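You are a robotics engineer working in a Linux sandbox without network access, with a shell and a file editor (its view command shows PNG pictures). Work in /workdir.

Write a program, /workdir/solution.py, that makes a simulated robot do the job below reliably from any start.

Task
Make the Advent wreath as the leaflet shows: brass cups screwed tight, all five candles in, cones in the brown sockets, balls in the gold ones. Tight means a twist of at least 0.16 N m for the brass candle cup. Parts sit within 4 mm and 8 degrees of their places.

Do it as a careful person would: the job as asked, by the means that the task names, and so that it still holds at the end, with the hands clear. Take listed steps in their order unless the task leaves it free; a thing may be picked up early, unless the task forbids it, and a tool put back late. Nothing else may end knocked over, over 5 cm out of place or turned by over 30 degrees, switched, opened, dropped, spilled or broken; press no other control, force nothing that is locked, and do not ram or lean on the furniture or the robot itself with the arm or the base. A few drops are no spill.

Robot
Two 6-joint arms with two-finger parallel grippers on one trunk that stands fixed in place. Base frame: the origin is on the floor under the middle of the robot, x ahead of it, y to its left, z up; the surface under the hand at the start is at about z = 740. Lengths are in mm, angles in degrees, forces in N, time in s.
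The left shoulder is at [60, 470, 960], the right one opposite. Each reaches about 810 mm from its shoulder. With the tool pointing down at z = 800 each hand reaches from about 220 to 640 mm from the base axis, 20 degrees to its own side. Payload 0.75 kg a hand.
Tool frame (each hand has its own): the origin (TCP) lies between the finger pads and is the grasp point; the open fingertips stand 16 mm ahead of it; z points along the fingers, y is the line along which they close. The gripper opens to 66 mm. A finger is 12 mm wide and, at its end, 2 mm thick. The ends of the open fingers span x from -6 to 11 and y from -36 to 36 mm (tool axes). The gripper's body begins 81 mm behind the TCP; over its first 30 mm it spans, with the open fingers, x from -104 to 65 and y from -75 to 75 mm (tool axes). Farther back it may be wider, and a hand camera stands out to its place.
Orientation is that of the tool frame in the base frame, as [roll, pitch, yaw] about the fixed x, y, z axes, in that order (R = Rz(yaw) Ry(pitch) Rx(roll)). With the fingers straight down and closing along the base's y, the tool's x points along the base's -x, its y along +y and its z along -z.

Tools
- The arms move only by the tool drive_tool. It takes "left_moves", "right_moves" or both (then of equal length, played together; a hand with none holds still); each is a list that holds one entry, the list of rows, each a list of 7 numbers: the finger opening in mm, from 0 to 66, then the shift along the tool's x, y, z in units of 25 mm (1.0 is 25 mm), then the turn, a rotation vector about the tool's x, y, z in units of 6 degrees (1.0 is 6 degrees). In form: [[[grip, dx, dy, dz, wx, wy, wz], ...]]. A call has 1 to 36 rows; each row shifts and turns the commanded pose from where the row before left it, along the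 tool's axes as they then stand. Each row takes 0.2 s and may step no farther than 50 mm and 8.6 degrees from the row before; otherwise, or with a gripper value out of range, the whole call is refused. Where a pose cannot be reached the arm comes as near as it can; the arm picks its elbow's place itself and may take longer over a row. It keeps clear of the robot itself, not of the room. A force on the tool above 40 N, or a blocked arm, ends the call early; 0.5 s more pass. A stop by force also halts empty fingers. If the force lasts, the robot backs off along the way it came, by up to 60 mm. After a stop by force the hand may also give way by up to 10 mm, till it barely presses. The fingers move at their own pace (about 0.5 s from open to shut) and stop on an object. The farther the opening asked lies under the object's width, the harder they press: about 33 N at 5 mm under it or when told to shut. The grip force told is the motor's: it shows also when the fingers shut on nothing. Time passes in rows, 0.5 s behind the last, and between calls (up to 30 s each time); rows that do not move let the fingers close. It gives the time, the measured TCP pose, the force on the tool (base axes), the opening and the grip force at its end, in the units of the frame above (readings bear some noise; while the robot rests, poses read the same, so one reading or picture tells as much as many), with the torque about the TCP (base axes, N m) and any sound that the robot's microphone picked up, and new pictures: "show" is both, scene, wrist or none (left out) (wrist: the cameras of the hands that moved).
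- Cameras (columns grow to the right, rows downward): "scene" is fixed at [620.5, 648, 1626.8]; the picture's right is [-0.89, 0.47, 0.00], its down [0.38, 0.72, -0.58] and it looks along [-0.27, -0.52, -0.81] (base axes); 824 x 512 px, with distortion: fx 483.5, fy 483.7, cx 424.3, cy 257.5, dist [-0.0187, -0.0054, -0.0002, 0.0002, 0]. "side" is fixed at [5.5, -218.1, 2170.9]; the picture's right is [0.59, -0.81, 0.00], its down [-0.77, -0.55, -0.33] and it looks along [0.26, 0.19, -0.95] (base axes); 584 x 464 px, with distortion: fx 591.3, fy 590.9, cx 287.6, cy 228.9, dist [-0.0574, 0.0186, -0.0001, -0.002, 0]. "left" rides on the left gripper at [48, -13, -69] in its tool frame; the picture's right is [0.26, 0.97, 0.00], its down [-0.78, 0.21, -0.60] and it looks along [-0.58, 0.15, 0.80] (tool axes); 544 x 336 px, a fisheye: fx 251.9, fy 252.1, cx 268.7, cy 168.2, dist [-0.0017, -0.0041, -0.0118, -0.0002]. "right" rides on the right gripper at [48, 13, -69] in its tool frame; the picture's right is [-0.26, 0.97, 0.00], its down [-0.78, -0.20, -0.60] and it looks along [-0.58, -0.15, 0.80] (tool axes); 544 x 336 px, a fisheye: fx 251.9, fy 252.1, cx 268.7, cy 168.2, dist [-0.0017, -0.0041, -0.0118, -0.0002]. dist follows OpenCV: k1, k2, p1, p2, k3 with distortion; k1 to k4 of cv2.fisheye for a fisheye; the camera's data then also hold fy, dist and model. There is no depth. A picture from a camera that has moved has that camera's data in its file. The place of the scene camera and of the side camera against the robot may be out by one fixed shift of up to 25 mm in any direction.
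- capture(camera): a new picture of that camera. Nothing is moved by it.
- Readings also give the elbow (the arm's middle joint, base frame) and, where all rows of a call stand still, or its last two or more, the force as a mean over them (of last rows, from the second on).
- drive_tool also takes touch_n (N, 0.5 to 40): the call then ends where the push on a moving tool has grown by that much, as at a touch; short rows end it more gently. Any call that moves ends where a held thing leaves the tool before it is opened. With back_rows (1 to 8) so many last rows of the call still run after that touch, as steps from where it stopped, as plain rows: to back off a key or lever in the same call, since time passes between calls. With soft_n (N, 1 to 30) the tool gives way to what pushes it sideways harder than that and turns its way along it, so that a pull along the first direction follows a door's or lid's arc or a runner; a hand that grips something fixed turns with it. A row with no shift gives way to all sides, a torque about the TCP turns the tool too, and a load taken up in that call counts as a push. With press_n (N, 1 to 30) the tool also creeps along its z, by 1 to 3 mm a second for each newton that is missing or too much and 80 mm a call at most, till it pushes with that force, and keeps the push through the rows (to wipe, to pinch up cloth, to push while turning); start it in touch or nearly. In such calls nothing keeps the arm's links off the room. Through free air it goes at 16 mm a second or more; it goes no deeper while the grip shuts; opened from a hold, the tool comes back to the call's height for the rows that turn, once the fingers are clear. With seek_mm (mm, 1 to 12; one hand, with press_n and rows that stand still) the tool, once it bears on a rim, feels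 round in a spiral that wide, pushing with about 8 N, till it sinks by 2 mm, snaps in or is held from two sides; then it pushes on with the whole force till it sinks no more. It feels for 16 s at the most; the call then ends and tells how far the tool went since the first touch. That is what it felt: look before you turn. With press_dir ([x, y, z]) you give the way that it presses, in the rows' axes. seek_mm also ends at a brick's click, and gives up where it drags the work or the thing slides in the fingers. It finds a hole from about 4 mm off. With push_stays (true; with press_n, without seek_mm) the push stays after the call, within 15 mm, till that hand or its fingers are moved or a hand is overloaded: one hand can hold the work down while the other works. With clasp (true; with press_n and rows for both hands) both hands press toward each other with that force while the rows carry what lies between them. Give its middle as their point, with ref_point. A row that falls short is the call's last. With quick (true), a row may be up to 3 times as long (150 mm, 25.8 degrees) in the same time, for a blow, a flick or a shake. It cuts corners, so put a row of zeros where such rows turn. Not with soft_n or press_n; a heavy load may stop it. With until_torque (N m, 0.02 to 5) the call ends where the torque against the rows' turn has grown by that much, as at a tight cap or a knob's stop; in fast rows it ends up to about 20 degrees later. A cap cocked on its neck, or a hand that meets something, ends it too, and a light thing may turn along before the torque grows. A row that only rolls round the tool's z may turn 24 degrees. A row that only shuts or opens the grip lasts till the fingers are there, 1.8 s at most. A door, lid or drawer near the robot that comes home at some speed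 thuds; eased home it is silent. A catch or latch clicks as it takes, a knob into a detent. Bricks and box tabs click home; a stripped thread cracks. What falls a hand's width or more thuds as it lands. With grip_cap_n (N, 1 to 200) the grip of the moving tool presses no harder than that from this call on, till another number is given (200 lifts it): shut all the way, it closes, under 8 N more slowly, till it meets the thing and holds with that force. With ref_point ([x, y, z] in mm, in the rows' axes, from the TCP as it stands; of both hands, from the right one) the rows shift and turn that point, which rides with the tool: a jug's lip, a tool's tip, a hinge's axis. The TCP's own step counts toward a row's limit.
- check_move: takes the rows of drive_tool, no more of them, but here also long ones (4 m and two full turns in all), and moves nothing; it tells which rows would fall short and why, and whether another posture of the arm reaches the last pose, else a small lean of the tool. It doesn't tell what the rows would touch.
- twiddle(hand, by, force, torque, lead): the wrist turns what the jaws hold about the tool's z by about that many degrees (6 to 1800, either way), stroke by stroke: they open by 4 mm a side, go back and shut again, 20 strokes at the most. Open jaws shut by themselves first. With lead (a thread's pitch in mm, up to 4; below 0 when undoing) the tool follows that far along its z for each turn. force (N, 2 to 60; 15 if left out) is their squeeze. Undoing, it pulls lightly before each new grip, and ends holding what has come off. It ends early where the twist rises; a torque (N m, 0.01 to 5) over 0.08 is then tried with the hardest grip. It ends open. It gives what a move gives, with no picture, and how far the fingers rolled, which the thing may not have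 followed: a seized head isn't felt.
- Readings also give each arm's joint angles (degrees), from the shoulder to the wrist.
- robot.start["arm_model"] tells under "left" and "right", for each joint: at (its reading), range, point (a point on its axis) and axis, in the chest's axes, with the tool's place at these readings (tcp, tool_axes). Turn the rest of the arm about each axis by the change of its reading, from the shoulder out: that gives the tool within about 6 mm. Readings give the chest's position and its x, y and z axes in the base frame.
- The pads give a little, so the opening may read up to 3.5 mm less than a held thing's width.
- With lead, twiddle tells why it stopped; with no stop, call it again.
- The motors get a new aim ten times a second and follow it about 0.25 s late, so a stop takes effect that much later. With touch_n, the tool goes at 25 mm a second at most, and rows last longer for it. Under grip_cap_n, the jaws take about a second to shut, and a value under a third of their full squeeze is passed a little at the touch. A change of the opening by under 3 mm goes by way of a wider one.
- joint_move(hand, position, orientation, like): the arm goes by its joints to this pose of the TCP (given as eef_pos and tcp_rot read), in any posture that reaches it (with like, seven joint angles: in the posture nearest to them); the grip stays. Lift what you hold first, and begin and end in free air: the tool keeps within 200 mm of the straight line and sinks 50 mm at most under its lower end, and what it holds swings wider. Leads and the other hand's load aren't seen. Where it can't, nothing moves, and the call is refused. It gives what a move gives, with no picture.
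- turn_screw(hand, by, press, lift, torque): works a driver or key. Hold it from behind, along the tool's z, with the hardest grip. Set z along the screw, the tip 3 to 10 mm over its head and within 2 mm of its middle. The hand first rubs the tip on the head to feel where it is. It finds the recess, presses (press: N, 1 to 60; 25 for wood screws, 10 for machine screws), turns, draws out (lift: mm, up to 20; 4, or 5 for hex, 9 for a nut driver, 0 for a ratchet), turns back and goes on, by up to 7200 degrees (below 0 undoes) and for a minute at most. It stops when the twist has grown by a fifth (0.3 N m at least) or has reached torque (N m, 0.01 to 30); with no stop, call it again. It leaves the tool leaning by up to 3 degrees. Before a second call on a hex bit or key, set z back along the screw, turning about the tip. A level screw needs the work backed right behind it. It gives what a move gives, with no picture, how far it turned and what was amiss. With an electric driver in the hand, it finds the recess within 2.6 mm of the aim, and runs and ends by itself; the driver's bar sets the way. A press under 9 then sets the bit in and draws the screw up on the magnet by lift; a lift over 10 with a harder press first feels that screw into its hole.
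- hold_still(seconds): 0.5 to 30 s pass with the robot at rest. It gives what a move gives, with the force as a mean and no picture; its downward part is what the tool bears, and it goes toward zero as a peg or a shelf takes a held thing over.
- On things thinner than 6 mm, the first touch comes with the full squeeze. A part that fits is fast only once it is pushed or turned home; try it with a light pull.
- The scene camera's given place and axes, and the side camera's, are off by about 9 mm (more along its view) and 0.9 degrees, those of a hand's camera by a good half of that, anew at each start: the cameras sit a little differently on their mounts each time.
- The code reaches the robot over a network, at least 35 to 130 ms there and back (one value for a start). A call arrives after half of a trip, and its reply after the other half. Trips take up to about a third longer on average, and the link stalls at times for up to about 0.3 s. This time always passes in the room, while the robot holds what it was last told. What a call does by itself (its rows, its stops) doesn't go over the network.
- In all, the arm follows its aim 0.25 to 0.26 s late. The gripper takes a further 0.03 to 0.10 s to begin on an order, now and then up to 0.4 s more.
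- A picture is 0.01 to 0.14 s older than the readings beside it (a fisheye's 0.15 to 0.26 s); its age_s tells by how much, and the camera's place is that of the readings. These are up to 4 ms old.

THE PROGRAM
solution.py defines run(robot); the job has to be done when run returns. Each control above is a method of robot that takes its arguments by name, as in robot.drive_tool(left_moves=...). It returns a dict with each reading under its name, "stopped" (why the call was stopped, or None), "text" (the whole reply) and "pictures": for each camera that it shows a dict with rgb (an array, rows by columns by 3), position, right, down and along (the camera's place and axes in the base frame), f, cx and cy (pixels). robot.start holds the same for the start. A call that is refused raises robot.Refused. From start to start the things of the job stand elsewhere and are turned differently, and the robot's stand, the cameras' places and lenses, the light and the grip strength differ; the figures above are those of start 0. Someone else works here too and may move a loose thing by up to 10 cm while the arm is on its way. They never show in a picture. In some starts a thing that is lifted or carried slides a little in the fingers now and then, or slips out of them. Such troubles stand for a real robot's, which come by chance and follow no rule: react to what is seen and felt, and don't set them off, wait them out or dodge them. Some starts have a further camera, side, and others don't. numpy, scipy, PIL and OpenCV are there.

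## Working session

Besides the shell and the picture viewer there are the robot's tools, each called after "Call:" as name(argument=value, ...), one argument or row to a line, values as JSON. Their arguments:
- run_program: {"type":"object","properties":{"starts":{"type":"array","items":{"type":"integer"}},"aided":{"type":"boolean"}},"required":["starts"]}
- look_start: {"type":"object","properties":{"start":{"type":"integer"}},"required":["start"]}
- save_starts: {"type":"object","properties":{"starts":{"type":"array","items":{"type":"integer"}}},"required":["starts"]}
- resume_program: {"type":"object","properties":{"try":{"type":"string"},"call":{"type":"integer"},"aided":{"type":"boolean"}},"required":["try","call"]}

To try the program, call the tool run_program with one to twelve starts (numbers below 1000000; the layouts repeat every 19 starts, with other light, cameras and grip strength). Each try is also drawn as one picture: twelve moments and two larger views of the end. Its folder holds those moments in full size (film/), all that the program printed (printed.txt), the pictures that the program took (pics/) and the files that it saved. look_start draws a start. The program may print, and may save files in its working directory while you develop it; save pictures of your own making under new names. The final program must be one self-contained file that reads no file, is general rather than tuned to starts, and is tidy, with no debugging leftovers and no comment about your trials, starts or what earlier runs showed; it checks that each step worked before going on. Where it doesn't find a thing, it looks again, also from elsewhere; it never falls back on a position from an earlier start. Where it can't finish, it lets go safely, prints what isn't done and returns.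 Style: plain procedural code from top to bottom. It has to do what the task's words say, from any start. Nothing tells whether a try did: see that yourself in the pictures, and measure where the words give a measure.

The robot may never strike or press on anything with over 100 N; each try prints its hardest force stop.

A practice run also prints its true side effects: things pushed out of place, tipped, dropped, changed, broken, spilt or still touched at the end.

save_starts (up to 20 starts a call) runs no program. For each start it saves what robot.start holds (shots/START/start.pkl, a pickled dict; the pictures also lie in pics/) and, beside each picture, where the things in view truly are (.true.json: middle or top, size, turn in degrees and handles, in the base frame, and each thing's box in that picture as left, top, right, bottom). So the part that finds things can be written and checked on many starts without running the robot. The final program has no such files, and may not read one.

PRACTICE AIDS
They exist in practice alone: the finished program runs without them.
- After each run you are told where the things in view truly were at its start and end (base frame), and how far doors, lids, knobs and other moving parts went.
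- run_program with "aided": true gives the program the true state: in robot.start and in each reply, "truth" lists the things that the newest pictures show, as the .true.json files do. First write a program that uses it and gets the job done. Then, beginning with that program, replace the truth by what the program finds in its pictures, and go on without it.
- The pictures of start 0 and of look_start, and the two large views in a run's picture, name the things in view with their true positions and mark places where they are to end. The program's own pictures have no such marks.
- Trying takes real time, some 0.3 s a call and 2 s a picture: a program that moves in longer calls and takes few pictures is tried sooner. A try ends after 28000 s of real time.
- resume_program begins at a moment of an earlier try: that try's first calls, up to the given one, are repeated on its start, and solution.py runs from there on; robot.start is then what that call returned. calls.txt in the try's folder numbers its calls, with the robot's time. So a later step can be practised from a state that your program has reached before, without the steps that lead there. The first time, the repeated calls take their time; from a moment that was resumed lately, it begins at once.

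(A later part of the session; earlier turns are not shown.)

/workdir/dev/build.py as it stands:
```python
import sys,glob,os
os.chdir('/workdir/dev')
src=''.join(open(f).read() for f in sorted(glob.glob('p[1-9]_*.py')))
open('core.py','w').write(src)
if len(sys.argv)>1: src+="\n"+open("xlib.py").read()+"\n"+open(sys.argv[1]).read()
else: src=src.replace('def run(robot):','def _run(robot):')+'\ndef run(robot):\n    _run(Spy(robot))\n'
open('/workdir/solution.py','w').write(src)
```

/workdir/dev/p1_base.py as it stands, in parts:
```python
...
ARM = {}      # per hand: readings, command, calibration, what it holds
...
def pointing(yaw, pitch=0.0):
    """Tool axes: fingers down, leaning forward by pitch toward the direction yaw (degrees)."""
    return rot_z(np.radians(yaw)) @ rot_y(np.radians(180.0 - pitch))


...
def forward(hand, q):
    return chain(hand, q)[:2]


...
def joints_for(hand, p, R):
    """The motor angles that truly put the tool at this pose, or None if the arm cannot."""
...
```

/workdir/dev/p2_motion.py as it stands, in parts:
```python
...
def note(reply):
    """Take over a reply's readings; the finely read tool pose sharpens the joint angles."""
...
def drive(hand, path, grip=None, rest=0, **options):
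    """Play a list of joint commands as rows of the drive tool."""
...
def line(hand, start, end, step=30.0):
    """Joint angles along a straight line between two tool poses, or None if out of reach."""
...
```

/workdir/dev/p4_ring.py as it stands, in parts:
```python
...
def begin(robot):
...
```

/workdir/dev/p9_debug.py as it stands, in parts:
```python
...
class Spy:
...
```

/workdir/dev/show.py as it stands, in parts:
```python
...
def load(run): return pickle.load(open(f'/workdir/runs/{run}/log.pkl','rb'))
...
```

```bash
cd /workdir; cut -c1-150 runs/008_start5/debug.txt | head -92
```

```text
c2 t3  tiny lead [ 0.15  0.21  0.46  0.36 -0.3  -0.68] p [ 2.74 -0.54  4.25]
c3 t4  tiny lead [ 0.14  0.19  0.45  0.36 -0.29 -0.69] p [ 2.66 -0.52  4.05]
c4 t4  tiny lead [ 0.14  0.19  0.41  0.37 -0.27 -0.69] p [ 2.56 -0.6   3.86]
c5 t5  tiny lead [ 0.11  0.24  0.33  0.37 -0.27 -0.72] p [ 2.09 -0.68  3.77]
c6 t6  tiny lead [ 0.1   0.24  0.31  0.37 -0.26 -0.65] p [ 1.99 -0.67  3.67]
c7 t7  tiny lead [ 0.1   0.21  0.32  0.36 -0.31 -0.65] p [ 1.88 -0.78  3.46]
c8 t8  tiny lead [ 0.09  0.22  0.28  0.36 -0.28 -0.65] p [ 1.77 -0.79  3.36]
c9 t8  tiny lead [ 0.08  0.16  0.3   0.36 -0.24 -0.66] p [ 1.86 -0.6   2.97]
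c10 t9  w1 lead [ 0.08  0.15  0.29  0.36 -0.23 -0.66] p [ 1.86 -0.6   2.87]
c11 t10  w1 lead [ 0.08  0.2   0.24  0.27  0.12 -0.16] p [2.31 0.29 3.23]
c12 t11  w1 lead [ 0.1   0.17  0.27  0.11 -0.22 -0.03] p [ 1.37 -0.29  2.88]
c13 t11  w1 lead [ 0.09  0.16  0.24  0.24 -0.04 -0.05] p [ 1.9  -0.11  2.74]
c14 t12  w1 lead [ 0.09  0.13  0.26 -0.15 -0.55  0.1 ] p [-0.04 -0.59  2.17]
c15 t13  w1 lead [ 0.08  0.09  0.24  0.67 -0.41 -0.28] p [ 1.91 -1.91  1.84]
c16 t14  w1 lead [ 0.09  0.08  0.3   0.14 -0.45 -0.24] p [ 0.96 -0.8   2.07]
c17 t14  w1 lead [ 0.1   0.07  0.23  0.18  0.05 -0.11] p [2.   0.1  2.04]
c18 t15  w1 lead [ 0.08  0.11  0.2   0.1  -0.52 -0.04] p [ 0.29 -1.17  1.68]
c19 t16  w1 lead [ 0.07  0.05  0.28  0.11 -0.15  0.09] p [1.29 0.08 1.93]
c20 t17  w1 lead [ 0.09  0.1   0.19  0.05 -0.67  0.09] p [-0.12 -1.57  1.37]
c21 t18  w1 lead [ 0.08  0.12  0.18  0.21 -0.26  0.05] p [ 1.02 -0.79  1.84]
c22 t19  w1rest lead [ 0.06  0.12  0.13  0.27 -0.15 -0.04] p [ 1.1  -0.69  1.67]
c23 t21  w1rest lead [ 0.09  0.08  0.17  0.34 -0.   -0.02] p [ 1.9  -0.51  1.64]
c24 t22  w1rest lead [ 0.08  0.03  0.18  0.3  -0.5  -0.05] p [ 0.66 -1.6   0.88]
c25 t24  w1rest lead [ 0.09  0.06  0.2   0.24  0.   -0.05] p [ 1.79 -0.22  1.64]
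c26 t25  w1rest lead [ 0.07  0.05  0.18  0.3  -0.49 -0.06] p [ 0.66 -1.5   1.06]
c27 t27  w1rest lead [ 0.07  0.01  0.22  0.23 -0.05 -0.06] p [ 1.58 -0.14  1.33]
c28 t28  w1rest lead [ 0.02  0.04  0.15  0.37 -0.7  -0.12] p [-0.11 -2.    0.68]
c29 t30  w1rest lead [ 0.03  0.04  0.18  0.73 -0.17 -0.47] p [ 2.01 -1.32  1.22]
c30 t32  w1rest lead [ 0.    0.02  0.15  0.27 -0.56 -0.49] p [-0.12 -1.39  0.57]
c31 t33  w1rest lead [ 0.    0.04  0.12  0.44 -0.03 -0.51] p [ 1.32 -0.5   1.04]
c32 t35  w1rest lead [-0.01  0.03  0.14  0.3  -0.46 -0.51] p [ 0.08 -1.18  0.67]
c33 t36  w1rest lead [ 0.    0.05  0.11  0.43 -0.08 -0.43] p [ 1.18 -0.63  1.02]
c34 t37  w1touch lead [-0.02  0.07  0.11 -0.04 -0.64 -0.45] p [-1.24 -1.    0.67]
c35 t38  w1touch lead [ 0.    0.04  0.08  0.44  0.05 -0.44] p [ 1.39 -0.42  0.83]
c36 t38  w1touch lead [-0.03  0.03  0.08  0.39 -0.18 -0.49] p [ 0.56 -0.71  0.57]
c37 t39  w1touch lead [-0.02  0.04  0.07  0.42 -0.25 -0.45] p [ 0.49 -1.02  0.53]
c38 t40  w1touch lead [-0.03  0.02  0.11 -0.03 -0.47 -0.46] p [-0.95 -0.51  0.37]
c39 t41  w1touch lead [-0.04  0.04  0.03  0.81 -0.07 -0.47] p [ 1.51 -1.41  0.45]
c40 t42  w1touch lead [-0.05  0.04  0.08  0.25 -0.88 -0.44] p [-1.44 -2.11  0.07]
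c41 t42  w1touch lead [-0.03  0.02  0.11  0.39  0.08 -0.43] p [1.19 0.05 0.82]
c42 t43  w1touch lead [-0.04  0.04  0.08 -0.06 -0.67 -0.36] p [-1.64 -1.    0.27]
c43 t44  w1touch lead [-0.03  0.07  0.03  0.28 -0.14 -0.38] p [ 0.21 -0.61  0.64]
c44 t45  w1touch lead [-0.04  0.02  0.09  0.47 -0.68 -0.45] p [-0.44 -2.01  0.17]
c45 t45  w1touch lead [-0.04  0.01  0.08  0.42 -0.13 -0.39] p [ 0.68 -0.62  0.44]
c46 t47  w5rows lead [-0.07  0.05  0.05  0.27 -0.48 -0.46] p [-0.73 -1.1   0.37]
c47 t48  w5rows lead [-0.08  0.05  0.06  0.48 -0.55 -0.45] p [-0.5  -1.63  0.33]
c48 t50  w5rows lead [-0.08  0.03  0.04  0.51 -0.4  -0.5 ] p [-0.11 -1.37  0.18]
c49 t52  w5rows lead [-0.11  0.02  0.03  0.65 -0.22 -0.56] p [ 0.31 -1.1   0.14]
c50 t53  w5rows lead [-0.07  0.03  0.05  0.26 -0.47 -0.36] p [-0.73 -1.08  0.17]
c51 t55  w5rows lead [-0.11  0.02  0.06  0.52  0.06 -0.38] p [ 0.81 -0.01  0.53]
c52 t56  w5rows lead [-0.12  0.05  0.06  0.   -0.57 -0.27] p [-1.83 -0.5   0.27]
c53 t58  w5rows lead [-0.12  0.07 -0.05  0.27  0.14 -0.27] p [0.   0.38 0.43]
c54 t60  w5rows lead [-0.14  0.03  0.03 -0.08 -0.54 -0.25] p [-2.13 -0.29 -0.02]
c55 t61  w5rows lead [-0.12  0.05 -0.02  0.78 -0.   -0.25] p [ 0.9  -0.92  0.34]
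c56 t63  w5rows lead [-0.13  0.05 -0.01  0.37 -0.53 -0.4 ] p [-1.24 -1.3  -0.03]
c57 t64  w5rows lead [-0.12  0.01  0.03  0.63 -0.2  -0.46] p [ 0.2  -0.92  0.05]
c58 t65  creep lead [-0.14 -0.    0.08  0.27 -0.56 -0.52] p [-1.32 -0.8  -0.03]
c59 t66  creep lead [-0.15  0.03  0.01  0.42 -0.29 -0.53] p [-0.65 -0.61  0.12]
c60 t66  creep lead [-0.16  0.06 -0.01  0.45 -0.65 -0.48] p [-1.49 -1.61 -0.05]
c61 t67  creep lead [-0.16  0.04  0.03  0.59 -0.62 -0.48] p [-1.02 -1.62  0.07]
c62 t68  creep lead [-0.17  0.04  0.05  0.74 -0.48 -0.49] p [-0.36 -1.44  0.29]
c63 t69  creep lead [-0.14  0.02  0.1   0.38 -0.32 -0.48] p [-0.41 -0.36  0.52]
c64 t70  creep lead [-0.16  0.01  0.06  0.41 -0.54 -0.52] p [-1.13 -0.98  0.05]
c65 t70  creep lead [-0.15  0.01  0.09  0.54 -0.43 -0.5 ] p [-0.46 -0.89  0.28]
c66 t71  creep lead [-0.15  0.01  0.09  0.69 -0.28 -0.5 ] p [ 0.21 -0.81  0.4 ]
c67 t72  creep lead [-0.13  0.01  0.12  0.13 -0.36 -0.43] p [-0.95  0.06  0.49]
c68 t72  creep lead [-0.14  0.01  0.13  0.28 -0.24 -0.51] p [-0.37  0.14  0.62]
c69 t73  creep lead [-0.13  0.03  0.08  0.44  0.05 -0.51] p [0.51 0.33 0.72]
c70 t74  roll lead [-0.16  0.05  0.05  0.17 -0.4  -0.49] p [-1.32 -0.2   0.38]
c71 t75  roll lead [-0.17  0.05  0.03  0.36 -0.28  0.06] p [-0.82 -0.29  0.37]
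c72 t76  roll lead [-0.15  0.01  0.11  0.23 -0.59 -0.71] p [-1.43 -0.61  0.26]
c73 t78  roll lead [-0.15  0.03  0.1   0.28 -0.53  0.02] p [-1.22 -0.6   0.37]
c74 t79  roll lead [-0.16  0.03  0.1   0.31 -0.5  -0.67] p [-1.13 -0.5   0.45]
c75 t80  roll lead [-0.15  0.06  0.06  0.46 -0.57 -0.27] p [-1.01 -1.19  0.46]
c76 t81  roll lead [-0.15  0.04  0.1   0.34 -0.43 -0.67] p [-0.82 -0.49  0.57]
c77 t82  roll lead [-0.16  0.04  0.08  0.27 -0.31  0.11] p [-0.83 -0.08  0.57]
c78 t83  roll lead [-0.15  0.04  0.1   0.45 -0.44 -1.04] p [-0.64 -0.68  0.56]
c79 t84  roll lead [-0.17  0.05  0.06  0.44 -0.47  0.02] p [-0.92 -0.78  0.46]
c80 t86  roll lead [-0.16  0.04  0.1   0.43 -0.44 -0.94] p [-0.74 -0.58  0.57]
c81 t87  roll lead [-0.16  0.03  0.09  0.38 -0.34  0.16] p [-0.64 -0.28  0.56]
c82 t88  joint lead [-0.17 -0.34 -0.13 -0.27 -0.1  -0.37] p [-2.52  0.6  -3.82]
c83 t89  joint lead [-0.15 -0.5  -0.1  -0.    0.1  -0.06] p [-1.31  0.47 -4.88]
c84 t89  joint lead [-0.19 -0.51 -0.13 -0.07 -0.54 -0.1 ] p [-3.22 -0.9  -5.63]
c85 t90  joint lead [-0.15 -0.48 -0.23 -0.02  0.27 -0.05] p [-1.39  0.48 -5.27]
c86 t91  joint lead [-0.14 -0.57 -0.26 -0.29 -0.54  0.05] p [-3.92 -1.28 -6.93]
c87 t92  joint lead [-0.13 -0.57 -0.27  0.06  0.28  0.03] p [-1.28 -0.   -6.26]
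c88 t92  joint lead [-0.12 -0.64 -0.24 -0.11 -0.48 -0.02] p [-3.23 -1.5  -7.33]
c89 t93  joint lead [-0.13 -0.63 -0.31  0.51  0.21 -0.11] p [-0.6  -1.23 -7.08]
c90 t94  joint lead [-0.13 -0.6  -0.36 -0.25 -0.22 -0.16] p [-3.42 -0.98 -7.52]
c91 t95  joint lead [-0.13 -0.63 -0.3   0.28 -0.02 -0.19] p [-1.6  -1.33 -7.17]
c91 t95  t: 94.9
left_eef_pos: [341.7, 88.8, 1005.2]
```

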